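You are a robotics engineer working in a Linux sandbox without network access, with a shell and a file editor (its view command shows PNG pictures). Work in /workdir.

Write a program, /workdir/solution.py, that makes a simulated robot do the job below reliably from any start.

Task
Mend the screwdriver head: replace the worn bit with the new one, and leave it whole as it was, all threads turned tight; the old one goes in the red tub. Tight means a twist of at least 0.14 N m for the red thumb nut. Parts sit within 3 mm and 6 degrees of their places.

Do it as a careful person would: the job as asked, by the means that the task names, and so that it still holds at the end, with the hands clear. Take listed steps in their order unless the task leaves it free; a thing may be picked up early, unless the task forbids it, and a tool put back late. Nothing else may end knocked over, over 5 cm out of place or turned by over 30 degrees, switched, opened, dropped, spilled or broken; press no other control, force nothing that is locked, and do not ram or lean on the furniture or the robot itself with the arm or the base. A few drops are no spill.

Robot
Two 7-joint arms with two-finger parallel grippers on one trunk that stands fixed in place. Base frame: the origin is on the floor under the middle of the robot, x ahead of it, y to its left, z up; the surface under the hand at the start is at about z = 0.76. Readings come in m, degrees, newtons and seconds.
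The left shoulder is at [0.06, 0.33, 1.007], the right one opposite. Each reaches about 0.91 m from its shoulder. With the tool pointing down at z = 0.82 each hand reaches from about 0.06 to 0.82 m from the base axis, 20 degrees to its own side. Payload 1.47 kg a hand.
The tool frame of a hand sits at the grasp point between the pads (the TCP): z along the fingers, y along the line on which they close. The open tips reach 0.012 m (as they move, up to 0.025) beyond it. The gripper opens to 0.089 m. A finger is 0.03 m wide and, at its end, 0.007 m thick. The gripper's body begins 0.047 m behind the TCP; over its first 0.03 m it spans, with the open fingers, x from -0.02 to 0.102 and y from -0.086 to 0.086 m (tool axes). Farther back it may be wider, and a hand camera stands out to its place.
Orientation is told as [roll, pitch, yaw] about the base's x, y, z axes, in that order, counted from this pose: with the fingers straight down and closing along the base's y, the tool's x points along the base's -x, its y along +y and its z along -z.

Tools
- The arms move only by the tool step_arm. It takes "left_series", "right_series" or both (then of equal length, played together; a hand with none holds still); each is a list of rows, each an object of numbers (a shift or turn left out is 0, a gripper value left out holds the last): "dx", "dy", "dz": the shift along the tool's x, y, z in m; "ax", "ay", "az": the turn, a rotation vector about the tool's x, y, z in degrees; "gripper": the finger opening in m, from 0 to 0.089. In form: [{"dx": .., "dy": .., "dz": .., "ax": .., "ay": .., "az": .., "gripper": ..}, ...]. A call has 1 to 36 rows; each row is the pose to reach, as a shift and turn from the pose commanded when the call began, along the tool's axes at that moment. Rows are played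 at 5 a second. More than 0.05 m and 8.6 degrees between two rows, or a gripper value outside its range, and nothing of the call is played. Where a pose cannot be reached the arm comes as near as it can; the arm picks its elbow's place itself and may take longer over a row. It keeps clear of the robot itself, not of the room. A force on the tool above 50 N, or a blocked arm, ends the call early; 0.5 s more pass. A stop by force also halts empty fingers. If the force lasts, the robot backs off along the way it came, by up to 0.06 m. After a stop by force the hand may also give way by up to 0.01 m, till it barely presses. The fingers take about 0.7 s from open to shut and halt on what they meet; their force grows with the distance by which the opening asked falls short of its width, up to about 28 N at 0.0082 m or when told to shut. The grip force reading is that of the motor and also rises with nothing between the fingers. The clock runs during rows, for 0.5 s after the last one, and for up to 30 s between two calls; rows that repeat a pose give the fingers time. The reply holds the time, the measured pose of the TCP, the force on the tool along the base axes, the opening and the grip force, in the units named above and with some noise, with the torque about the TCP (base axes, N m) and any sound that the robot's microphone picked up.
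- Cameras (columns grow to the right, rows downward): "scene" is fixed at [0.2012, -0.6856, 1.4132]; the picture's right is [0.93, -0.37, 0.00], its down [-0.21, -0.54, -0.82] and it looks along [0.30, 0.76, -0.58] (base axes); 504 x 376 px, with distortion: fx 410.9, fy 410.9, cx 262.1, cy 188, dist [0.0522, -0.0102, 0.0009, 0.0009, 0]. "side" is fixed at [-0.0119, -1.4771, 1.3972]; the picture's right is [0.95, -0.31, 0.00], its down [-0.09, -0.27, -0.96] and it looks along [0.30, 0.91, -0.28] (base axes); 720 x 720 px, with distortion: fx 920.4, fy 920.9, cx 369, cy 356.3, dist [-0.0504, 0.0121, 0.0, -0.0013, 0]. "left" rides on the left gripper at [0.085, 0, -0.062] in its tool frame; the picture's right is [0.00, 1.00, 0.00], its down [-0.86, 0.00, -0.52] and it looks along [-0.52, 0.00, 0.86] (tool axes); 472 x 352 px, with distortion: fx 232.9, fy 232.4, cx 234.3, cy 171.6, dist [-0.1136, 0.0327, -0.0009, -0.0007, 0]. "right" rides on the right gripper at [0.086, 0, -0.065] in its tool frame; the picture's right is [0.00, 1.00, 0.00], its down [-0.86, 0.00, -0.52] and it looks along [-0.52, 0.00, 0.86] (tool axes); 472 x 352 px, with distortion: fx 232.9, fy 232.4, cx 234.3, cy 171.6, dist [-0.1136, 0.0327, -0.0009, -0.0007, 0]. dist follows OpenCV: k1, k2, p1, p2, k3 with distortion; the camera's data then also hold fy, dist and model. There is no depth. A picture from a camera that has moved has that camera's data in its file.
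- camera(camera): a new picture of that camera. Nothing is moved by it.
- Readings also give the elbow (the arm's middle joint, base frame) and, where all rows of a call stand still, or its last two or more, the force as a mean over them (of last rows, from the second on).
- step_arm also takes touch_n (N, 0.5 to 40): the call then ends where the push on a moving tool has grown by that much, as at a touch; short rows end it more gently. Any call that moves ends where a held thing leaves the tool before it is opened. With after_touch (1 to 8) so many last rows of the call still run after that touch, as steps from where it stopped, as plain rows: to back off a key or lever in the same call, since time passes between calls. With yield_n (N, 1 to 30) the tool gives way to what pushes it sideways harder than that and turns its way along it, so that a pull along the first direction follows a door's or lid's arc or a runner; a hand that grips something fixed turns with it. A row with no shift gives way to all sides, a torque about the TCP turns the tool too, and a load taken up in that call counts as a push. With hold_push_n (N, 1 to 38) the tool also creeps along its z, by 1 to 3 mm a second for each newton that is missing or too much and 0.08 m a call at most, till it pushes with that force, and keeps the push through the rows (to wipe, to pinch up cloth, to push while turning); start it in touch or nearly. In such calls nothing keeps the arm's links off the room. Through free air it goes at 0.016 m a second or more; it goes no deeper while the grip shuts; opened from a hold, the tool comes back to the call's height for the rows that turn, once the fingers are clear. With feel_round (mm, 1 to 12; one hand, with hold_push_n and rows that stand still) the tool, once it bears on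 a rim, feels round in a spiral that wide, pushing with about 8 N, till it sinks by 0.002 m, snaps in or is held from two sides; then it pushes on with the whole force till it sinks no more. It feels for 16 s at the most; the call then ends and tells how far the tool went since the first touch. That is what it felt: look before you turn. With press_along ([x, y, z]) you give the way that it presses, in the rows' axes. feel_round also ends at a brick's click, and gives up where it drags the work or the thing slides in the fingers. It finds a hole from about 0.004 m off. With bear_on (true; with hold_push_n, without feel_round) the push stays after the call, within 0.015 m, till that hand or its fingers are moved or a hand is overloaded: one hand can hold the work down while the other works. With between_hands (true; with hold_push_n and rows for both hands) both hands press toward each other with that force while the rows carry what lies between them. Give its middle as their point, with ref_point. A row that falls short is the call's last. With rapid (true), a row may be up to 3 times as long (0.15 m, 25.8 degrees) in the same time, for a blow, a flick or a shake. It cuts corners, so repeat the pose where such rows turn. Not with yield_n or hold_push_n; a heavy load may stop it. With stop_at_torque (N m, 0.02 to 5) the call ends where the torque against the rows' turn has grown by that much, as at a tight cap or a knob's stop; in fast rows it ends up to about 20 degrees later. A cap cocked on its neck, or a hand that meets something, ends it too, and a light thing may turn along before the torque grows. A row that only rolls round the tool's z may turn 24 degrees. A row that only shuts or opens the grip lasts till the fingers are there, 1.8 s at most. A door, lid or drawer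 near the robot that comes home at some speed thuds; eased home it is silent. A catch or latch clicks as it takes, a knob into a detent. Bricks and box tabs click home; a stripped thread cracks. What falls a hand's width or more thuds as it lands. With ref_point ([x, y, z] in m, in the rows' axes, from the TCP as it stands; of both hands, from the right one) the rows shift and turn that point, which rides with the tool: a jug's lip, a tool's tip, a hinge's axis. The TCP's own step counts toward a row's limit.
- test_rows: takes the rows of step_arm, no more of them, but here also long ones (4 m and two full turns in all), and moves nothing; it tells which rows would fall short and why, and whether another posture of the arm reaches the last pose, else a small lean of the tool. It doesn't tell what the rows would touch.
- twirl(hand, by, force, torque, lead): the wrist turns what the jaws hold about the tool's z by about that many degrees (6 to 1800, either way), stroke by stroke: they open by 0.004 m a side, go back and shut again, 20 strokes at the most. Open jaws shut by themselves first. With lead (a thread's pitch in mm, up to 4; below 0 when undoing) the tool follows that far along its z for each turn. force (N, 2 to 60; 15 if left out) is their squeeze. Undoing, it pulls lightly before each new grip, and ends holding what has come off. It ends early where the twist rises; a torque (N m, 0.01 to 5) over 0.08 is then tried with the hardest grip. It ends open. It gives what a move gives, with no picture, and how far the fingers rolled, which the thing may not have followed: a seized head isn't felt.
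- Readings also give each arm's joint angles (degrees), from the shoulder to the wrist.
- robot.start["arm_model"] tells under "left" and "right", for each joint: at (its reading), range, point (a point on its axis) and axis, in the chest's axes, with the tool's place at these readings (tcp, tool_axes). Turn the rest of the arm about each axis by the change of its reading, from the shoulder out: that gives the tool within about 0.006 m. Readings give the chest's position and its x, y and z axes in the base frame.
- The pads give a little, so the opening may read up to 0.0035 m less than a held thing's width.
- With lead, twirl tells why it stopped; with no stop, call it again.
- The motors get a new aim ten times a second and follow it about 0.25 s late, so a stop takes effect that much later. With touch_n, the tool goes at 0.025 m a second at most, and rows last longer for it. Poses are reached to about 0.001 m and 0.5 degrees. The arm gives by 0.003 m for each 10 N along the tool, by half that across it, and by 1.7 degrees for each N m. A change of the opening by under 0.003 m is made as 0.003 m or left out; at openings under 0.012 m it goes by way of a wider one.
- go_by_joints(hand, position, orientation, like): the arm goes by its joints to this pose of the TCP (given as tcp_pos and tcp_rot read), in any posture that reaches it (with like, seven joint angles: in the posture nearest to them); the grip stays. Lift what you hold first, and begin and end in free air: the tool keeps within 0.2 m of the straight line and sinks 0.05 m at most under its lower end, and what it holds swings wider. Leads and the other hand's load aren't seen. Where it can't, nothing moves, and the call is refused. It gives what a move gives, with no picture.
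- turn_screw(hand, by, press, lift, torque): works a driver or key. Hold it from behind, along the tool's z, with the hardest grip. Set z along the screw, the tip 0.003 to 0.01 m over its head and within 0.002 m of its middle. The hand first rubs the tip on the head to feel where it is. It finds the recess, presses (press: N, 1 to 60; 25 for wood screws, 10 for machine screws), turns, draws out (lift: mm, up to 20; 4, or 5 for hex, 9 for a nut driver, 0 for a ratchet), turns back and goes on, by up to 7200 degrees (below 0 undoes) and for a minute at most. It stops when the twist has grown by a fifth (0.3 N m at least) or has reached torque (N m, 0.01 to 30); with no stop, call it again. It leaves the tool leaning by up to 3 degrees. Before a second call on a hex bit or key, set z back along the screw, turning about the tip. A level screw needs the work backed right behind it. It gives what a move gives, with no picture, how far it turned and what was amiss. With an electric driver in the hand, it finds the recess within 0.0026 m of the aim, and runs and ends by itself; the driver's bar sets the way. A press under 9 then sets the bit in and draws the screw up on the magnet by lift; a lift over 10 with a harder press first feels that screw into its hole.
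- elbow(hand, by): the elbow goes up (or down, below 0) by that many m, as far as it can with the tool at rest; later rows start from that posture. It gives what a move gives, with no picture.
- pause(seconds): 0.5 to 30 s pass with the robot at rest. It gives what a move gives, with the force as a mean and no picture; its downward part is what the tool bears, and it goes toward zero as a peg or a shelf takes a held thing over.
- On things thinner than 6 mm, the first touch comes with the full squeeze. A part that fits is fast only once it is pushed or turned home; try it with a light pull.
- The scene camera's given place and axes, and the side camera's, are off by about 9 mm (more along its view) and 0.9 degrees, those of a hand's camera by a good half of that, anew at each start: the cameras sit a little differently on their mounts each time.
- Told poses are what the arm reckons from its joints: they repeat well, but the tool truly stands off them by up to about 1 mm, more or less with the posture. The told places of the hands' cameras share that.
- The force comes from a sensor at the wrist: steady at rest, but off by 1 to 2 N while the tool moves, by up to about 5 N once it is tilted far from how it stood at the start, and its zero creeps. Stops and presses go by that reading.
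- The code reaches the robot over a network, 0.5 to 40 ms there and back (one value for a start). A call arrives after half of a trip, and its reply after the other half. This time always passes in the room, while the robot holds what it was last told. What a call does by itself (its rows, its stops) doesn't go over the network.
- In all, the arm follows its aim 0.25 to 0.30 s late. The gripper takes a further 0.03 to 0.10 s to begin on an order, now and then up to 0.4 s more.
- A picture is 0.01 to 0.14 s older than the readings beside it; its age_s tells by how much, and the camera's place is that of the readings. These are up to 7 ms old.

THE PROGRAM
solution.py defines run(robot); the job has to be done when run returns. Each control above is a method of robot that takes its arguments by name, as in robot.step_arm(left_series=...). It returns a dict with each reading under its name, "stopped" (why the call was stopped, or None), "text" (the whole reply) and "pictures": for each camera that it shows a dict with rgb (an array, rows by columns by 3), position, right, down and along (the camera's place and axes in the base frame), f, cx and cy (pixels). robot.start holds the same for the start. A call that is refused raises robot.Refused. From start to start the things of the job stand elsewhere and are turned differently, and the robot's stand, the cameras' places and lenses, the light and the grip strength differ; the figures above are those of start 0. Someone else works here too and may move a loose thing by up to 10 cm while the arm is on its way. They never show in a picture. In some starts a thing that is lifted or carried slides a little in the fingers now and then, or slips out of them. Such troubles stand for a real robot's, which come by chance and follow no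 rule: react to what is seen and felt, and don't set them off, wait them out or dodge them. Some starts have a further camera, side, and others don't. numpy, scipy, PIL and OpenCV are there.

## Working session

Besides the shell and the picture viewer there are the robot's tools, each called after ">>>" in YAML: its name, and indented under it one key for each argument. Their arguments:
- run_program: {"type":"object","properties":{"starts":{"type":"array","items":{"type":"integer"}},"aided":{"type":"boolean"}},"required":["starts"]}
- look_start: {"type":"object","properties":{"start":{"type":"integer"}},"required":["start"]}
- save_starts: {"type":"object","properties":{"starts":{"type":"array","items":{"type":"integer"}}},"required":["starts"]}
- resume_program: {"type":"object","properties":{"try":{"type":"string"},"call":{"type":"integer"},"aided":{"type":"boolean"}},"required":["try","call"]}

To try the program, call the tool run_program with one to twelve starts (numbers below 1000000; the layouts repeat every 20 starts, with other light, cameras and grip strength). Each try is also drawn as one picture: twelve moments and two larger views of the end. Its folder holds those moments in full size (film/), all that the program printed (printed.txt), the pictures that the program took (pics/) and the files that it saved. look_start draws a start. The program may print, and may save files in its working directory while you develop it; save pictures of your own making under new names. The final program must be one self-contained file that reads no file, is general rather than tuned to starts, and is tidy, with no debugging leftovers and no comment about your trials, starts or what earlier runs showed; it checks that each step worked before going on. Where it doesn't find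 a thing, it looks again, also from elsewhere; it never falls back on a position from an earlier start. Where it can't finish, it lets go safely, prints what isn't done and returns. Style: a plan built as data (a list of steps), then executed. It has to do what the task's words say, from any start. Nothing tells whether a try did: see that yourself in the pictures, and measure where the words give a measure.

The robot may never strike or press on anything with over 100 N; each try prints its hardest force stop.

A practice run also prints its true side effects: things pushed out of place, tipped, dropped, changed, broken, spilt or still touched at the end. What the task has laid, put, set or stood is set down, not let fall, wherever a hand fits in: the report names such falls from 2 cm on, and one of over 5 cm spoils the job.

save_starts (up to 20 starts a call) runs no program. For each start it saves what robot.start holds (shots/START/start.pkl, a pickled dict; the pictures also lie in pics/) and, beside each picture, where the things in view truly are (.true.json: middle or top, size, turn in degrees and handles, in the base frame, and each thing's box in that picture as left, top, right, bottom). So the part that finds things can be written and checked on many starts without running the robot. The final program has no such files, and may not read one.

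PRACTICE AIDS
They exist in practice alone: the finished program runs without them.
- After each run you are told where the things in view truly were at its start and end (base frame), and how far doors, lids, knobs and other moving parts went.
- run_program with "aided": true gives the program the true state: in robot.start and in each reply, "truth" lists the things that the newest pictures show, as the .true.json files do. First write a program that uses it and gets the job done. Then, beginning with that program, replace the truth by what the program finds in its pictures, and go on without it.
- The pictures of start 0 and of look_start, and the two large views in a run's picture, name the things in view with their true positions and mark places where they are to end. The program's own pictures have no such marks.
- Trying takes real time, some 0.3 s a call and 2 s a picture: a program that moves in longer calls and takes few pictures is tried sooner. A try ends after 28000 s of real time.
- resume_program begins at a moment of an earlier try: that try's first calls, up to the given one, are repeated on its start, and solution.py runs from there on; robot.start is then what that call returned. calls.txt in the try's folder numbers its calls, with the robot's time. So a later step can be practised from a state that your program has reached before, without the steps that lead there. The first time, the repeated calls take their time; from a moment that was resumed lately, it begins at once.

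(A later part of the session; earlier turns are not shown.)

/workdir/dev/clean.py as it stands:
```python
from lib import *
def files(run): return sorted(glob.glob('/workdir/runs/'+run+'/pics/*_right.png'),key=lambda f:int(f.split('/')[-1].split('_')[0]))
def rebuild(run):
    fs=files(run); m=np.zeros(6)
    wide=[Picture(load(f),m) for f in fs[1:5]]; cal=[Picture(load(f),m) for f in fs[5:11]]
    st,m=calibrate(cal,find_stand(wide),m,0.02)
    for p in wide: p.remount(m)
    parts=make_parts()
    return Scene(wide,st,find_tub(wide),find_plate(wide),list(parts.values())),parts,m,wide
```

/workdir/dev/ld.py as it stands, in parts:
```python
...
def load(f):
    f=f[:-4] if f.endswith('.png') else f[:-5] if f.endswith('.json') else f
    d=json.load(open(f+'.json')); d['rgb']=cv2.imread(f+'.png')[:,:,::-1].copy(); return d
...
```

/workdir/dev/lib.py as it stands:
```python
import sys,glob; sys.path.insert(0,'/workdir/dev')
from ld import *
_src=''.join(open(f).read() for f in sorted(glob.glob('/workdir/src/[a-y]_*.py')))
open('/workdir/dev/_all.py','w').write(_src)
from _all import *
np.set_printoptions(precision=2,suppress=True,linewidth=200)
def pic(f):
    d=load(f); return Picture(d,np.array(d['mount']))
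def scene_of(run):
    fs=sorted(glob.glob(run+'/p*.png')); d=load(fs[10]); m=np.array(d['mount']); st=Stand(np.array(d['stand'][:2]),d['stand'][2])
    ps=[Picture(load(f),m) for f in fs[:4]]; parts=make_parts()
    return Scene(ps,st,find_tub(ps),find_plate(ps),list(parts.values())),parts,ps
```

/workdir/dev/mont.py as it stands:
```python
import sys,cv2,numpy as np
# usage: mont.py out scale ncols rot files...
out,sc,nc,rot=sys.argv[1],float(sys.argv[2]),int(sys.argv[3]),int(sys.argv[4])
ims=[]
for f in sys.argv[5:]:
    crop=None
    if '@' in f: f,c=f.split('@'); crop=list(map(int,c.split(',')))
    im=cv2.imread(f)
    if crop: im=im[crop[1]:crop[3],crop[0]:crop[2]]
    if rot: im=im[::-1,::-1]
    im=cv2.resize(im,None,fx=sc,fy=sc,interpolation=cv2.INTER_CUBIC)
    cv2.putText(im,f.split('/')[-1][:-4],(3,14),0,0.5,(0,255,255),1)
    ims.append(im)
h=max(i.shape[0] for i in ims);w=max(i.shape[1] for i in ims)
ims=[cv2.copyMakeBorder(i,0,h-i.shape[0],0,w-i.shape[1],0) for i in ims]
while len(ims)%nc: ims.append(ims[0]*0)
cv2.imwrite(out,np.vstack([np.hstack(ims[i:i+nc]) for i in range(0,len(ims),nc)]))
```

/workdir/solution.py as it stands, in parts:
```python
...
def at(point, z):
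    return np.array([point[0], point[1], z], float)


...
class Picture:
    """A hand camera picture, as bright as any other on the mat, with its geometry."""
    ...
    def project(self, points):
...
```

>>> run_program:
  starts: [67,74,75,76,77,78,79,80,81,82,83,84]

```text
start 67: the program ran to its end; ended at 976 s after 590 calls; force stops 0; side effects: none; picture: runs/036_start67/film.png
truly, at the start (base frame, m): service stand middle [0.388, -0.143, 0.83], turned -94.0 degrees; new bit middle [0.534, -0.327, 0.8], turned -59.0 degrees; brass barrel middle [0.388, -0.143, 0.848], turned -94.0 degrees; nose yoke middle [0.38, -0.142, 0.897], turned -94.0 degrees; red thumb nut middle [0.391, -0.103, 0.891], turned -94.0 degrees; red thumb nut middle [0.385, -0.183, 0.891], turned -94.0 degrees; head scrap top [0.417, 0.201, 0.764], turned -86.0 degrees; green bit stand middle [0.534, -0.327, 0.769], turned -59.0 degrees; red tub middle [0.417, 0.201, 0.777], turned -86.0 degrees; tape strip middle [0.657, -0.227, 0.76], turned -86.0 degrees
truly, at the end (base frame, m): service stand middle [0.389, -0.143, 0.83], turned -94.0 degrees; new bit middle [0.389, -0.143, 0.859], turned -3.0 degrees; brass barrel middle [0.389, -0.142, 0.848], turned 172.0 degrees; nose yoke middle [0.381, -0.142, 0.897], turned -94.0 degrees; red thumb nut middle [0.391, -0.103, 0.891], turned 161.0 degrees; red thumb nut middle [0.386, -0.183, 0.891], turned -101.0 degrees; worn bit middle [0.418, 0.202, 0.767], turned 0.0 degrees; head scrap top [0.417, 0.201, 0.764], turned -86.0 degrees; green bit stand middle [0.534, -0.327, 0.769], turned -59.0 degrees; tape strip middle [0.657, -0.227, 0.76], turned -86.0 degrees
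truly, parts that move: separator door turns from 0 (shut) to 110 (open) degrees: 0 at the start, 0 to 0 on the way, 0 at the end; vibration dial turns from -110 (shut) to 110 (open) degrees: -0 at the start, -0 to -0 on the way, -0 at the end; screwdriver trigger turns from 0 (shut) to 3 (open) degrees: -0 at the start, -0 to -0 on the way, -0 at the end; screwdriver direction switch slides from -4 (shut) to 4 (open) mm: -4 at the start, -4 to -4 on the way, -4 at the end; feeder power switch turns from -24 (shut) to 24 (open) degrees: 24 at the start, 24 to 24 on the way, 24 at the end; test button slides from 0 (shut) to 2 (open) mm: -0 at the start, -0 to -0 on the way, -0 at the end
The head is whole again with the new bit, and the worn bit lies in the tub.

start 74: the program ran to its end; ended at 1045 s after 640 calls; force stops 0; side effects: none; picture: runs/036_start74/film.png
truly, at the start (base frame, m): service stand middle [0.552, -0.105, 0.83], turned -143.0 degrees; new bit middle [0.49, -0.347, 0.8], turned -90.0 degrees; brass barrel middle [0.552, -0.105, 0.848], turned -143.0 degrees; nose yoke middle [0.547, -0.098, 0.897], turned -143.0 degrees; red thumb nut middle [0.584, -0.08, 0.891], turned -143.0 degrees; red thumb nut middle [0.52, -0.129, 0.891], turned -143.0 degrees; head scrap top [0.484, 0.207, 0.764], turned -80.0 degrees; red tub middle [0.484, 0.207, 0.777], turned -80.0 degrees
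truly, at the end (base frame, m): service stand middle [0.551, -0.106, 0.83], turned -143.0 degrees; new bit middle [0.551, -0.106, 0.859], turned 157.0 degrees; brass barrel middle [0.551, -0.105, 0.848], turned 138.0 degrees; nose yoke middle [0.546, -0.099, 0.897], turned -143.0 degrees; red thumb nut middle [0.583, -0.081, 0.891], turned 92.0 degrees; red thumb nut middle [0.519, -0.13, 0.891], turned -83.0 degrees; head scrap top [0.484, 0.207, 0.764], turned -80.0 degrees; screwdriver head leaflet middle [0.792, -0.12, 0.893], turned -94.0 degrees; tape strip middle [0.62, -0.254, 0.76], turned -94.0 degrees; round sticker middle [0.67, -0.193, 0.76], turned -24.0 degrees; green bit stand middle [0.49, -0.347, 0.769], turned -90.0 degrees
truly, parts that move: separator door turns from 0 (shut) to 110 (open) degrees: 0 at the start, 0 to 0 on the way, 0 at the end; screwdriver trigger turns from 0 (shut) to 3 (open) degrees: -0 at the start, -0 to -0 on the way, -0 at the end; screwdriver direction switch slides from -4 (shut) to 4 (open) mm: -4 at the start, -4 to -4 on the way, -4 at the end; tester power switch turns from -24 (shut) to 24 (open) degrees: -24 at the start, -24 to -24 on the way, -24 at the end; test button slides from 0 (shut) to 2 (open) mm: -0 at the start, -0 to -0 on the way, -0 at the end
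The head is whole again with the new bit, and the worn bit lies in the tub.

start 75: the program ran to its end; ended at 1086 s after 679 calls; force stops 0; side effects: none; picture: runs/036_start75/film.png
truly, at the start (base frame, m): service stand middle [0.432, -0.219, 0.83], turned -104.0 degrees; new bit middle [0.441, -0.461, 0.8], turned -105.0 degrees; brass barrel middle [0.432, -0.219, 0.848], turned -104.0 degrees; nose yoke middle [0.423, -0.217, 0.897], turned -104.0 degrees; red thumb nut middle [0.442, -0.18, 0.891], turned -104.0 degrees; red thumb nut middle [0.422, -0.258, 0.891], turned -104.0 degrees; head scrap top [0.42, 0.105, 0.764], turned -97.0 degrees; green bit stand middle [0.441, -0.461, 0.769], turned -105.0 degrees; red tub middle [0.42, 0.105, 0.777], turned -97.0 degrees; tape strip middle [0.591, -0.335, 0.76], turned -91.0 degrees; separator door middle [0.669, -0.691, 0.974], turned to 0.0 degrees (shut 0.0, open 110.0)
truly, at the end (base frame, m): service stand middle [0.432, -0.219, 0.83], turned -104.0 degrees; new bit middle [0.432, -0.22, 0.859], turned -119.0 degrees; brass barrel middle [0.432, -0.219, 0.848], turned 177.0 degrees; nose yoke middle [0.424, -0.217, 0.897], turned -105.0 degrees; red thumb nut middle [0.442, -0.181, 0.891], turned 155.0 degrees; red thumb nut middle [0.422, -0.258, 0.891], turned -111.0 degrees; worn bit middle [0.428, 0.103, 0.767], turned 178.0 degrees; head scrap top [0.421, 0.105, 0.764], turned -97.0 degrees; tape strip middle [0.591, -0.335, 0.76], turned -91.0 degrees; green bit stand middle [0.441, -0.461, 0.769], turned -105.0 degrees; screwdriver head leaflet middle [0.729, -0.186, 0.893], turned -89.0 degrees
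truly, parts that move: separator door turns from 0 (shut) to 110 (open) degrees: 0 at the start, 0 to 0 on the way, 0 at the end; tester power switch turns from -24 (shut) to 24 (open) degrees: -24 at the start, -24 to -24 on the way, -24 at the end; test button slides from 0 (shut) to 2 (open) mm: -0 at the start, -0 to -0 on the way, -0 at the end; vibration dial turns from -110 (shut) to 110 (open) degrees: -0 at the start, -0 to -0 on the way, -0 at the end; screwdriver trigger turns from 0 (shut) to 3 (open) degrees: -0 at the start, -0 to -0 on the way, -0 at the end; screwdriver direction switch slides from -4 (shut) to 4 (open) mm: -4 at the start, -4 to -4 on the way, -4 at the end
fit new bit: the part slipped in the fingers
The head is whole again with the new bit, and the worn bit lies in the tub.

start 76: the program ran to its end; ended at 949 s after 571 calls; force stops 0; side effects: none; picture: runs/036_start76/film.png
truly, at the start (base frame, m): service stand middle [0.569, -0.162, 0.83], turned -126.0 degrees; new bit middle [0.546, -0.334, 0.8], turned -105.0 degrees; brass barrel middle [0.569, -0.162, 0.848], turned -126.0 degrees; nose yoke middle [0.562, -0.157, 0.897], turned -126.0 degrees; red thumb nut middle [0.592, -0.129, 0.891], turned -126.0 degrees; red thumb nut middle [0.546, -0.194, 0.891], turned -126.0 degrees; head scrap top [0.548, 0.183, 0.764], turned -85.0 degrees; red tub middle [0.548, 0.183, 0.777], turned -85.0 degrees; green bit stand middle [0.546, -0.334, 0.769], turned -105.0 degrees
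truly, at the end (base frame, m): service stand middle [0.569, -0.162, 0.83], turned -126.0 degrees; new bit middle [0.569, -0.162, 0.859], turned 159.0 degrees; brass barrel middle [0.57, -0.162, 0.848], turned 140.0 degrees; nose yoke middle [0.563, -0.157, 0.897], turned -126.0 degrees; red thumb nut middle [0.592, -0.129, 0.891], turned 117.0 degrees; red thumb nut middle [0.546, -0.194, 0.891], turned 114.0 degrees; worn bit middle [0.549, 0.179, 0.767], turned 0.0 degrees; head scrap top [0.548, 0.183, 0.764], turned -85.0 degrees; green bit stand middle [0.546, -0.334, 0.769], turned -105.0 degrees; tape strip middle [0.704, -0.214, 0.76], turned -84.0 degrees; round sticker middle [0.743, -0.146, 0.76], turned -14.0 degrees; screwdriver head leaflet middle [0.849, -0.053, 0.893], turned -85.0 degrees
truly, parts that move: screwdriver direction switch slides from -4 (shut) to 4 (open) mm: -4 at the start, -4 to -4 on the way, -4 at the end; screwdriver trigger turns from 0 (shut) to 3 (open) degrees: -0 at the start, -0 to -0 on the way, -0 at the end; vibration dial turns from -110 (shut) to 110 (open) degrees: -0 at the start, -0 to -0 on the way, -0 at the end; separator door turns from 0 (shut) to 110 (open) degrees: 0 at the start, 0 to 0 on the way, 0 at the end; feeder power switch turns from -24 (shut) to 24 (open) degrees: 24 at the start, 24 to 24 on the way, 24 at the end; tester power switch turns from -24 (shut) to 24 (open) degrees: -24 at the start, -24 to -24 on the way, -24 at the end; test button slides from 0 (shut) to 2 (open) mm: -0 at the start, -0 to -0 on the way, -0 at the end
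The head is whole again with the new bit, and the worn bit lies in the tub.

start 77: the program ran to its end; ended at 946 s after 581 calls; force stops 0; side effects: none; picture: runs/036_start77/film.png
truly, at the start (base frame, m): service stand middle [0.573, -0.103, 0.83], turned -70.0 degrees; new bit middle [0.534, -0.398, 0.8], turned -103.0 degrees; brass barrel middle [0.573, -0.103, 0.848], turned -70.0 degrees; nose yoke middle [0.565, -0.105, 0.897], turned -70.0 degrees; red thumb nut middle [0.559, -0.065, 0.891], turned -70.0 degrees; red thumb nut middle [0.586, -0.14, 0.891], turned -70.0 degrees; head scrap top [0.572, 0.161, 0.764], turned -126.0 degrees; green bit stand middle [0.534, -0.398, 0.769], turned -103.0 degrees; red tub middle [0.572, 0.161, 0.777], turned -126.0 degrees
truly, at the end (base frame, m): service stand middle [0.573, -0.103, 0.83], turned -70.0 degrees; new bit middle [0.572, -0.102, 0.859], turned -128.0 degrees; brass barrel middle [0.573, -0.103, 0.848], turned -133.0 degrees; nose yoke middle [0.565, -0.105, 0.897], turned -70.0 degrees; red thumb nut middle [0.559, -0.065, 0.891], turned -53.0 degrees; red thumb nut middle [0.586, -0.14, 0.891], turned -16.0 degrees; head scrap top [0.572, 0.161, 0.764], turned -126.0 degrees; screwdriver head leaflet middle [0.831, -0.177, 0.893], turned -95.0 degrees; tape strip middle [0.684, -0.315, 0.76], turned -97.0 degrees; green bit stand middle [0.534, -0.398, 0.769], turned -103.0 degrees; red tub middle [0.572, 0.161, 0.777], turned -126.0 degrees
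truly, parts that move: separator door turns from 0 (shut) to 110 (open) degrees: 0 at the start, 0 to 0 on the way, 0 at the end; screwdriver trigger turns from 0 (shut) to 3 (open) degrees: -0 at the start, -0 to -0 on the way, -0 at the end; screwdriver direction switch slides from -4 (shut) to 4 (open) mm: -4 at the start, -4 to -4 on the way, -4 at the end; manual feed button slides from 0 (shut) to 2 (open) mm: -0 at the start, -0 to -0 on the way, -0 at the end; change bit button slides from 0 (shut) to 2 (open) mm: -0 at the start, -0 to -0 on the way, -0 at the end; tester power switch turns from -24 (shut) to 24 (open) degrees: -24 at the start, -24 to -24 on the way, -24 at the end; test button slides from 0 (shut) to 2 (open) mm: -0 at the start, -0 to -0 on the way, -0 at the end
The head is whole again with the new bit, and the worn bit lies in the tub.

start 78: the program ran to its end; ended at 946 s after 578 calls; force stops 0; side effects: none; picture: runs/036_start78/film.png
truly, at the start (base frame, m): service stand middle [0.39, -0.084, 0.83], turned -32.0 degrees; new bit middle [0.565, -0.289, 0.8], turned -119.0 degrees; brass barrel middle [0.39, -0.084, 0.848], turned -32.0 degrees; nose yoke middle [0.385, -0.091, 0.897], turned -32.0 degrees; red thumb nut middle [0.356, -0.063, 0.891], turned -32.0 degrees; red thumb nut middle [0.424, -0.104, 0.891], turned -32.0 degrees; head scrap top [0.474, 0.199, 0.764], turned -56.0 degrees; green bit stand middle [0.565, -0.289, 0.769], turned -119.0 degrees; red tub middle [0.474, 0.199, 0.777], turned -56.0 degrees; tape strip middle [0.654, -0.21, 0.76], turned -88.0 degrees
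truly, at the end (base frame, m): service stand middle [0.39, -0.084, 0.83], turned -32.0 degrees; new bit middle [0.39, -0.084, 0.859], turned 61.0 degrees; brass barrel middle [0.39, -0.084, 0.848], turned -116.0 degrees; nose yoke middle [0.386, -0.091, 0.897], turned -32.0 degrees; red thumb nut middle [0.356, -0.063, 0.891], turned 94.0 degrees; red thumb nut middle [0.424, -0.105, 0.891], turned -123.0 degrees; worn bit middle [0.476, 0.197, 0.767], turned 28.0 degrees; head scrap top [0.474, 0.199, 0.764], turned -56.0 degrees; green bit stand middle [0.566, -0.289, 0.769], turned -119.0 degrees; tape strip middle [0.654, -0.21, 0.76], turned -88.0 degrees
truly, parts that move: separator door turns from 0 (shut) to 110 (open) degrees: 0 at the start, 0 to 0 on the way, 0 at the end; vibration dial turns from -110 (shut) to 110 (open) degrees: -0 at the start, -0 to -0 on the way, -0 at the end; screwdriver trigger turns from 0 (shut) to 3 (open) degrees: -0 at the start, -0 to -0 on the way, -0 at the end; feeder power switch turns from -24 (shut) to 24 (open) degrees: 24 at the start, 24 to 24 on the way, 24 at the end; screwdriver direction switch slides from -4 (shut) to 4 (open) mm: -4 at the start, -4 to -4 on the way, -4 at the end; tester power switch turns from -24 (shut) to 24 (open) degrees: -24 at the start, -24 to -24 on the way, -24 at the end; test button slides from 0 (shut) to 2 (open) mm: -0 at the start, -0 to -0 on the way, -0 at the end
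The head is whole again with the new bit, and the worn bit lies in the tub.

start 79: the program ran to its end; ended at 1134 s after 689 calls; force stops 0; side effects: none; picture: runs/036_start79/film.png
truly, at the start (base frame, m): service stand middle [0.364, -0.129, 0.83], turned -81.0 degrees; new bit middle [0.436, -0.302, 0.8], turned -131.0 degrees; brass barrel middle [0.364, -0.129, 0.848], turned -81.0 degrees; nose yoke middle [0.355, -0.13, 0.897], turned -81.0 degrees; red thumb nut middle [0.358, -0.089, 0.891], turned -81.0 degrees; red thumb nut middle [0.37, -0.168, 0.891], turned -81.0 degrees; head scrap top [0.481, 0.261, 0.764], turned -121.0 degrees; green bit stand middle [0.436, -0.302, 0.769], turned -131.0 degrees; red tub middle [0.481, 0.261, 0.777], turned -121.0 degrees; tape strip middle [0.604, -0.211, 0.76], turned -94.0 degrees
truly, at the end (base frame, m): service stand middle [0.364, -0.129, 0.83], turned -81.0 degrees; new bit middle [0.364, -0.129, 0.859], turned 177.0 degrees; brass barrel middle [0.364, -0.129, 0.848], turned -162.0 degrees; nose yoke middle [0.356, -0.13, 0.897], turned -81.0 degrees; red thumb nut middle [0.358, -0.089, 0.891], turned -174.0 degrees; red thumb nut middle [0.37, -0.168, 0.891], turned -171.0 degrees; worn bit middle [0.48, 0.259, 0.767], turned -30.0 degrees; head scrap top [0.481, 0.261, 0.764], turned -121.0 degrees; green bit stand middle [0.436, -0.302, 0.769], turned -131.0 degrees; tape strip middle [0.604, -0.211, 0.76], turned -94.0 degrees; round sticker middle [0.655, -0.15, 0.76], turned -24.0 degrees
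truly, parts that move: separator door turns from 0 (shut) to 110 (open) degrees: 0 at the start, 0 to 0 on the way, 0 at the end; screwdriver trigger turns from 0 (shut) to 3 (open) degrees: -0 at the start, -0 to -0 on the way, -0 at the end; screwdriver direction switch slides from -4 (shut) to 4 (open) mm: -4 at the start, -4 to -4 on the way, -4 at the end; hopper lid turns from 0 (shut) to 108 (open) degrees: -0 at the start, -0 to -0 on the way, -0 at the end; test button slides from 0 (shut) to 2 (open) mm: -0 at the start, -0 to -0 on the way, -0 at the end; tester power switch turns from -24 (shut) to 24 (open) degrees: -24 at the start, -24 to -24 on the way, -24 at the end
fit collar: the part slipped in the fingers
fit collar: there is no place for the collar
The head is whole again with the new bit, and the worn bit lies in the tub.

start 80: the program ran to its end; ended at 1012 s after 633 calls; force stops 0; side effects: none; picture: runs/036_start80/film.png
truly, at the start (base frame, m): service stand middle [0.567, -0.022, 0.83], turned -67.0 degrees; new bit middle [0.466, -0.333, 0.8], turned -76.0 degrees; brass barrel middle [0.567, -0.022, 0.848], turned -67.0 degrees; nose yoke middle [0.559, -0.026, 0.897], turned -67.0 degrees; red thumb nut middle [0.551, 0.014, 0.891], turned -67.0 degrees; red thumb nut middle [0.583, -0.059, 0.891], turned -67.0 degrees; head scrap top [0.416, 0.181, 0.764], turned -111.0 degrees; red tub middle [0.416, 0.181, 0.777], turned -111.0 degrees; green bit stand middle [0.466, -0.333, 0.769], turned -76.0 degrees; tape strip middle [0.63, -0.222, 0.76], turned -87.0 degrees
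truly, at the end (base frame, m): service stand middle [0.567, -0.023, 0.83], turned -67.0 degrees; new bit middle [0.567, -0.022, 0.859], turned -114.0 degrees; brass barrel middle [0.568, -0.022, 0.848], turned -143.0 degrees; nose yoke middle [0.56, -0.025, 0.897], turned -67.0 degrees; red thumb nut middle [0.551, 0.014, 0.891], turned -154.0 degrees; red thumb nut middle [0.583, -0.059, 0.891], turned -150.0 degrees; worn bit middle [0.415, 0.179, 0.767], turned 161.0 degrees; head scrap top [0.416, 0.181, 0.764], turned -111.0 degrees; screwdriver head leaflet middle [0.804, -0.055, 0.893], turned -84.0 degrees; round sticker middle [0.672, -0.155, 0.76], turned -17.0 degrees; tape strip middle [0.63, -0.222, 0.76], turned -87.0 degrees; red tub middle [0.416, 0.181, 0.777], turned -111.0 degrees; green bit stand middle [0.466, -0.333, 0.769], turned -76.0 degrees
truly, parts that move: separator door turns from 0 (shut) to 110 (open) degrees: 0 at the start, 0 to 0 on the way, 0 at the end; screwdriver trigger turns from 0 (shut) to 3 (open) degrees: -0 at the start, -0 to -0 on the way, -0 at the end; screwdriver direction switch slides from -4 (shut) to 4 (open) mm: -4 at the start, -4 to -4 on the way, -4 at the end; tester power switch turns from -24 (shut) to 24 (open) degrees: -24 at the start, -24 to -24 on the way, -24 at the end; manual feed button slides from 0 (shut) to 2 (open) mm: -0 at the start, -0 to -0 on the way, -0 at the end; test button slides from 0 (shut) to 2 (open) mm: -0 at the start, -0 to -0 on the way, -0 at the end
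The head is whole again with the new bit, and the worn bit lies in the tub.

start 81: the program ran to its end; ended at 1039 s after 641 calls; force stops 0; side effects: none; picture: runs/036_start81/film.png
truly, at the start (base frame, m): service stand middle [0.568, -0.207, 0.83], turned -116.0 degrees; new bit middle [0.514, -0.379, 0.8], turned -91.0 degrees; brass barrel middle [0.568, -0.207, 0.848], turned -116.0 degrees; nose yoke middle [0.56, -0.203, 0.897], turned -116.0 degrees; red thumb nut middle [0.586, -0.171, 0.891], turned -116.0 degrees; red thumb nut middle [0.55, -0.243, 0.891], turned -116.0 degrees; head scrap top [0.472, 0.163, 0.764], turned -102.0 degrees; red tub middle [0.472, 0.163, 0.777], turned -102.0 degrees; green bit stand middle [0.514, -0.379, 0.769], turned -91.0 degrees; tape strip middle [0.629, -0.256, 0.76], turned -89.0 degrees
truly, at the end (base frame, m): service stand middle [0.568, -0.207, 0.83], turned -116.0 degrees; new bit middle [0.568, -0.207, 0.859], turned -163.0 degrees; brass barrel middle [0.568, -0.206, 0.848], turned -104.0 degrees; nose yoke middle [0.562, -0.203, 0.897], turned -116.0 degrees; red thumb nut middle [0.586, -0.171, 0.891], turned 131.0 degrees; red thumb nut middle [0.55, -0.243, 0.891], turned 144.0 degrees; worn bit middle [0.471, 0.159, 0.767], turned -16.0 degrees; head scrap top [0.472, 0.163, 0.764], turned -102.0 degrees; tape strip middle [0.629, -0.256, 0.76], turned -89.0 degrees; green bit stand middle [0.514, -0.379, 0.769], turned -91.0 degrees; round sticker middle [0.673, -0.191, 0.76], turned -18.0 degrees; screwdriver head leaflet middle [0.791, -0.091, 0.893], turned -86.0 degrees; torn foam tray middle [0.728, -0.408, 0.767], turned -92.0 degrees; separator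 door middle [0.721, -0.608, 0.974], turned to 0.0 degrees (shut 0.0, open 110.0)
truly, parts that move: separator door turns from 0 (shut) to 110 (open) degrees: 0 at the start, 0 to 0 on the way, 0 at the end; screwdriver trigger turns from 0 (shut) to 3 (open) degrees: -0 at the start, -0 to -0 on the way, -0 at the end; screwdriver direction switch slides from -4 (shut) to 4 (open) mm: -4 at the start, -4 to -4 on the way, -4 at the end; tester power switch turns from -24 (shut) to 24 (open) degrees: -24 at the start, -24 to -24 on the way, -24 at the end; test button slides from 0 (shut) to 2 (open) mm: -0 at the start, -0 to -0 on the way, -0 at the end
fit barrel: the part slipped in the fingers
The head is whole again with the new bit, and the worn bit lies in the tub.

start 82: the program ran to its end; ended at 995 s after 603 calls; force stops 0; side effects: none; picture: runs/036_start82/film.png
truly, at the start (base frame, m): service stand middle [0.451, -0.238, 0.83], turned -65.0 degrees; new bit middle [0.397, -0.403, 0.8], turned -123.0 degrees; brass barrel middle [0.451, -0.238, 0.848], turned -65.0 degrees; nose yoke middle [0.443, -0.242, 0.897], turned -65.0 degrees; red thumb nut middle [0.434, -0.202, 0.891], turned -65.0 degrees; red thumb nut middle [0.468, -0.275, 0.891], turned -65.0 degrees; head scrap top [0.434, 0.128, 0.764], turned -68.0 degrees; green bit stand middle [0.397, -0.403, 0.769], turned -123.0 degrees; red tub middle [0.434, 0.128, 0.777], turned -68.0 degrees; tape strip middle [0.575, -0.31, 0.76], turned -91.0 degrees
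truly, at the end (base frame, m): service stand middle [0.451, -0.239, 0.83], turned -65.0 degrees; new bit middle [0.451, -0.239, 0.859], turned 36.0 degrees; brass barrel middle [0.452, -0.239, 0.848], turned -153.0 degrees; nose yoke middle [0.444, -0.242, 0.897], turned -66.0 degrees; red thumb nut middle [0.434, -0.202, 0.891], turned 49.0 degrees; red thumb nut middle [0.468, -0.275, 0.891], turned 7.0 degrees; worn bit middle [0.437, 0.125, 0.767], turned 31.0 degrees; head scrap top [0.434, 0.128, 0.764], turned -68.0 degrees; tape strip middle [0.575, -0.31, 0.76], turned -91.0 degrees; green bit stand middle [0.397, -0.403, 0.769], turned -123.0 degrees; round sticker middle [0.622, -0.247, 0.76], turned -21.0 degrees; screwdriver head leaflet middle [0.738, -0.16, 0.893], turned -91.0 degrees; torn foam tray middle [0.669, -0.466, 0.767], turned -94.0 degrees
truly, parts that move: tester power switch turns from -24 (shut) to 24 (open) degrees: -24 at the start, -24 to -24 on the way, -24 at the end; test button slides from 0 (shut) to 2 (open) mm: -0 at the start, -0 to -0 on the way, -0 at the end; separator door turns from 0 (shut) to 110 (open) degrees: 0 at the start, 0 to 0 on the way, 0 at the end; screwdriver trigger turns from 0 (shut) to 3 (open) degrees: -0 at the start, -0 to -0 on the way, -0 at the end; screwdriver direction switch slides from -4 (shut) to 4 (open) mm: -4 at the start, -4 to -4 on the way, -4 at the end
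The head is whole again with the new bit, and the worn bit lies in the tub.

start 83: the program ran to its end; ended at 1037 s after 664 calls; force stops 0; side effects: none; picture: runs/036_start83/film.png
truly, at the start (base frame, m): service stand middle [0.437, -0.195, 0.83], turned -82.0 degrees; new bit middle [0.428, -0.485, 0.8], turned -122.0 degrees; brass barrel middle [0.437, -0.195, 0.848], turned -82.0 degrees; nose yoke middle [0.428, -0.196, 0.897], turned -82.0 degrees; red thumb nut middle [0.431, -0.155, 0.891], turned -82.0 degrees; red thumb nut middle [0.442, -0.234, 0.891], turned -82.0 degrees; head scrap top [0.465, 0.052, 0.764], turned -77.0 degrees; red tub middle [0.465, 0.052, 0.777], turned -77.0 degrees; module holder middle [0.591, 0.197, 0.775], turned -89.0 degrees; green bit stand middle [0.428, -0.485, 0.769], turned -122.0 degrees
truly, at the end (base frame, m): service stand middle [0.434, -0.196, 0.83], turned -82.0 degrees; new bit middle [0.434, -0.196, 0.859], turned -145.0 degrees; brass barrel middle [0.435, -0.195, 0.848], turned -156.0 degrees; nose yoke middle [0.426, -0.196, 0.897], turned -82.0 degrees; red thumb nut middle [0.429, -0.156, 0.891], turned -14.0 degrees; red thumb nut middle [0.44, -0.235, 0.891], turned 20.0 degrees; worn bit middle [0.46, 0.045, 0.767], turned -159.0 degrees; head scrap top [0.465, 0.052, 0.764], turned -77.0 degrees; tape strip middle [0.597, -0.376, 0.76], turned -92.0 degrees; round sticker middle [0.646, -0.313, 0.76], turned -22.0 degrees; green bit stand middle [0.428, -0.485, 0.769], turned -122.0 degrees; screwdriver head leaflet middle [0.788, -0.221, 0.893], turned -93.0 degrees; red tub middle [0.465, 0.052, 0.777], turned -77.0 degrees
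truly, parts that move: test button slides from 0 (shut) to 2 (open) mm: -0 at the start, -0 to -0 on the way, -0 at the end; tester power switch turns from -24 (shut) to 24 (open) degrees: -24 at the start, -24 to -24 on the way, -24 at the end; separator door turns from 0 (shut) to 110 (open) degrees: 0 at the start, 0 to 0 on the way, 0 at the end; screwdriver trigger turns from 0 (shut) to 3 (open) degrees: -0 at the start, -0 to -0 on the way, -0 at the end; feeder power switch turns from -24 (shut) to 24 (open) degrees: 24 at the start, 24 to 24 on the way, 24 at the end; screwdriver direction switch slides from -4 (shut) to 4 (open) mm: -4 at the start, -4 to -4 on the way, -4 at the end
The head is whole again with the new bit, and the worn bit lies in the tub.

start 84: the program ran to its end; ended at 1212 s after 781 calls; force stops 0; side effects: none; picture: runs/036_start84/film.png
truly, at the start (base frame, m): service stand middle [0.539, -0.172, 0.83], turned -138.0 degrees; new bit middle [0.579, -0.359, 0.8], turned -115.0 degrees; brass barrel middle [0.539, -0.172, 0.848], turned -138.0 degrees; nose yoke middle [0.534, -0.166, 0.897], turned -138.0 degrees; red thumb nut middle [0.569, -0.145, 0.891], turned -138.0 degrees; red thumb nut middle [0.51, -0.199, 0.891], turned -138.0 degrees; head scrap top [0.483, 0.231, 0.764], turned -53.0 degrees; red tub middle [0.483, 0.231, 0.777], turned -53.0 degrees
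truly, at the end (base frame, m): service stand middle [0.536, -0.172, 0.83], turned -137.0 degrees; new bit middle [0.536, -0.172, 0.859], turned 139.0 degrees; brass barrel middle [0.536, -0.173, 0.848], turned 131.0 degrees; nose yoke middle [0.531, -0.166, 0.897], turned -138.0 degrees; red thumb nut middle [0.565, -0.145, 0.891], turned -163.0 degrees; red thumb nut middle [0.506, -0.199, 0.891], turned 90.0 degrees; worn bit middle [0.491, 0.234, 0.767], turned -132.0 degrees; head scrap top [0.483, 0.231, 0.764], turned -53.0 degrees; green bit stand middle [0.579, -0.359, 0.769], turned -115.0 degrees; tape strip middle [0.689, -0.232, 0.76], turned -90.0 degrees; screwdriver head leaflet middle [0.814, -0.076, 0.893], turned -88.0 degrees
truly, parts that move: vibration dial turns from -110 (shut) to 110 (open) degrees: -0 at the start, -0 to -0 on the way, -0 at the end; separator door turns from 0 (shut) to 110 (open) degrees: 0 at the start, 0 to 0 on the way, 0 at the end; screwdriver trigger turns from 0 (shut) to 3 (open) degrees: -0 at the start, -0 to -0 on the way, -0 at the end; screwdriver direction switch slides from -4 (shut) to 4 (open) mm: -4 at the start, -4 to -4 on the way, -4 at the end; change bit button slides from 0 (shut) to 2 (open) mm: -0 at the start, -0 to -0 on the way, -0 at the end; tester power switch turns from -24 (shut) to 24 (open) degrees: -24 at the start, -24 to -24 on the way, -24 at the end; test button slides from 0 (shut) to 2 (open) mm: -0 at the start, -0 to -0 on the way, -0 at the end; manual feed button slides from 0 (shut) to 2 (open) mm: -0 at the start, -0 to -0 on the way, -0 at the end
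scrap worn bit: the part slipped in the fingers
fit spring: the part slipped in the fingers
screw_on second nut: the second nut missed its place
The head is whole again with the new bit, and the worn bit lies in the tub.
```

```bash
cd /workdir; cp solution.py dev/sol_036.py; cd dev; cat > t38.py <<'E'
from clean import *
import subprocess
sel=[]
for run in ('036_start74','036_start77'):
    sc,parts,m,wide=rebuild(run); got=[]
    for f in files(run)[11:]:
        p=Picture(load(f),m); u=p.project(at(sc.tub[0],0.77))
        if 40<u[0]<430 and 30<u[1]<230: got.append((f,u))
    for f,u in (got[-2:]):
        l,t=int(np.clip(u[0]-100,0,272)),int(np.clip(u[1]-80,0,192)); sel.append('%s@%d,%d,%d,%d'%(f,l,t,l+200,t+160))
print(sel); subprocess.run(['python3','mont.py','../m.png','1.7','4','0']+sel)
E
python3 t38.py; ls ../runs/036_start79/pics | grep right.png | sort -n | tr '\n' ' '; ls ../runs/036_start74/film
```

```text
['/workdir/runs/036_start74/pics/321_right.png@133,53,333,213', '/workdir/runs/036_start74/pics/412_right.png@272,116,472,276', '/workdir/runs/036_start77/pics/286_right.png@134,60,334,220', '/workdir/runs/036_start77/pics/441_right.png@272,91,472,251']
000_right.png 005_right.png 007_right.png 009_right.png 012_right.png 018_right.png 021_right.png 026_right.png 030_right.png 034_right.png 038_right.png 045_right.png 107_right.png 109_right.png 112_right.png 114_right.png 127_right.png 183_right.png 193_right.png 205_right.png 217_right.png 228_right.png 236_right.png 250_right.png 259_right.png 269_right.png 278_right.png 290_right.png 292_right.png 302_right.png 305_right.png 307_right.png 322_right.png 340_right.png 342_right.png 356_right.png 363_right.png 365_right.png 367_right.png 369_right.png 373_right.png 376_right.png 380_right.png 386_right.png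 389_right.png 393_right.png 396_right.png 399_right.png 410_right.png 415_right.png 425_right.png 427_right.png 438_right.png 447_right.png 449_right.png 459_right.png 488_right.png 490_right.png 501_right.png 517_right.png 519_right.png 530_right.png 546_right.png 548_right.png 559_right.png 562_right.png 582_right.png 584_right.png 604_right.png 667_right.png 669_right.png 689_right.png 00_0s.png
01_38s.png
02_74s.png
03_124s.png
04_174s.png
05_246s.png
06_344s.png
07_475s.png
08_621s.png
09_774s.png
10_906s.png
11_1045s.png
```

View /workdir/m.png

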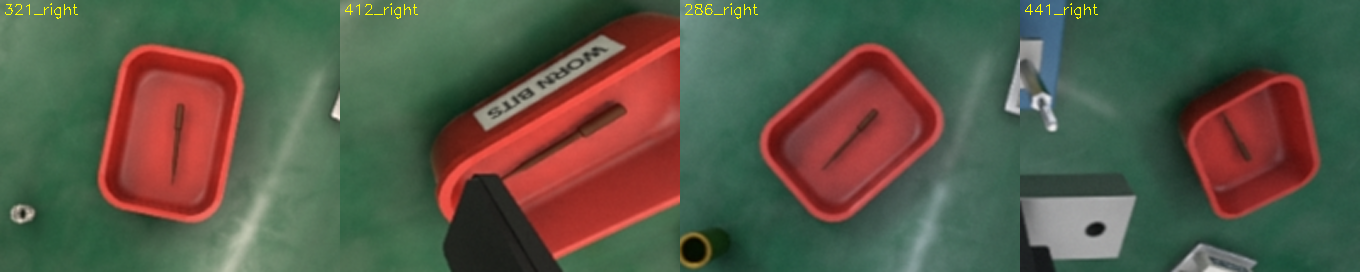

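View /workdir/runs/036_start74/film.png

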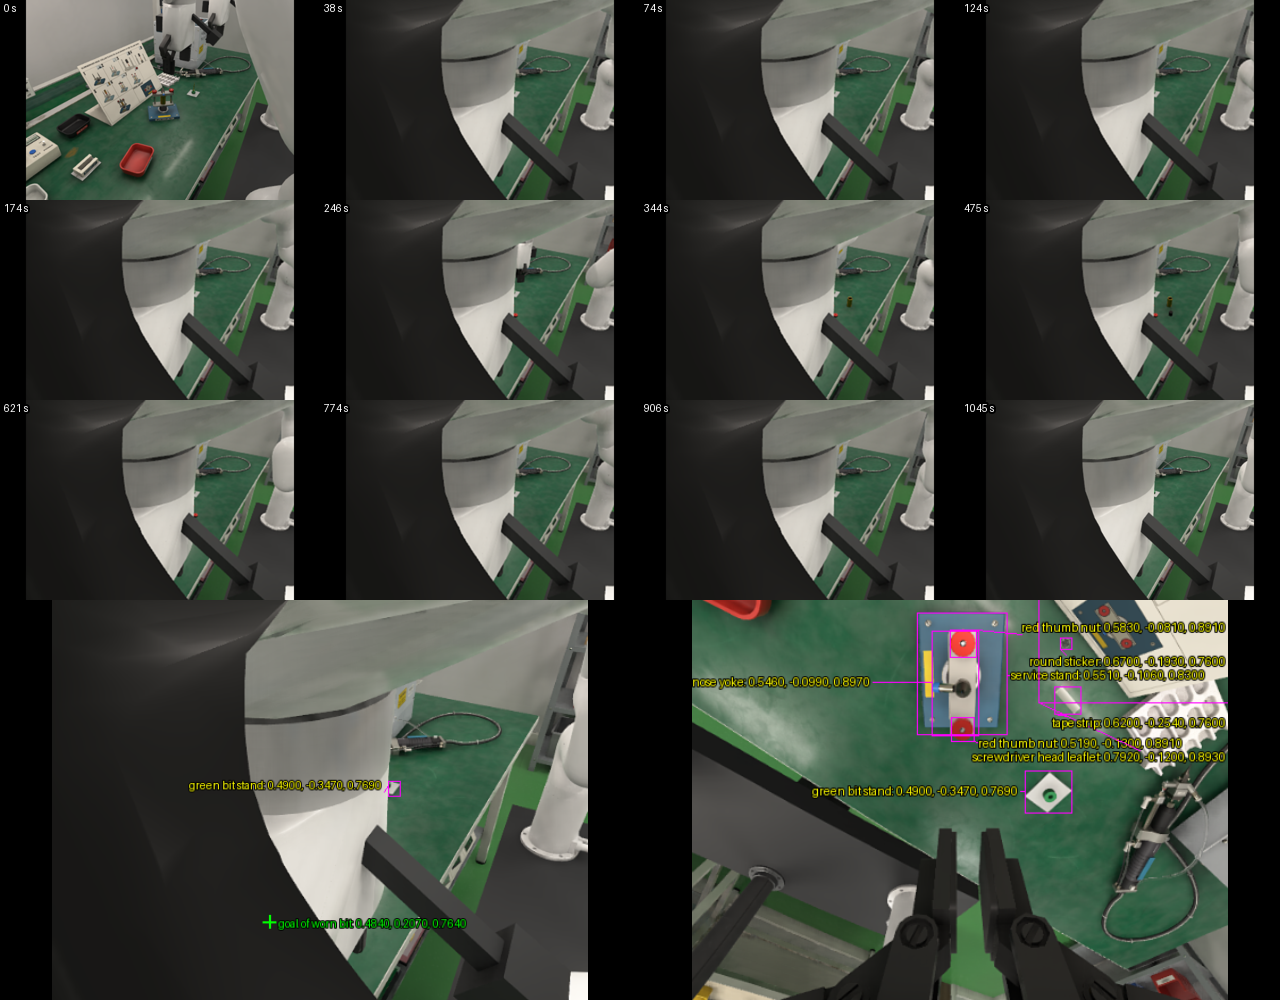

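```bash
cd /workdir/runs/036_start79/pics; python3 /workdir/dev/mont.py /workdir/m.png 0.9 3 0 {356,367,396,399,410,415,425,438,447}_right.png
```

```text
(no output)
```

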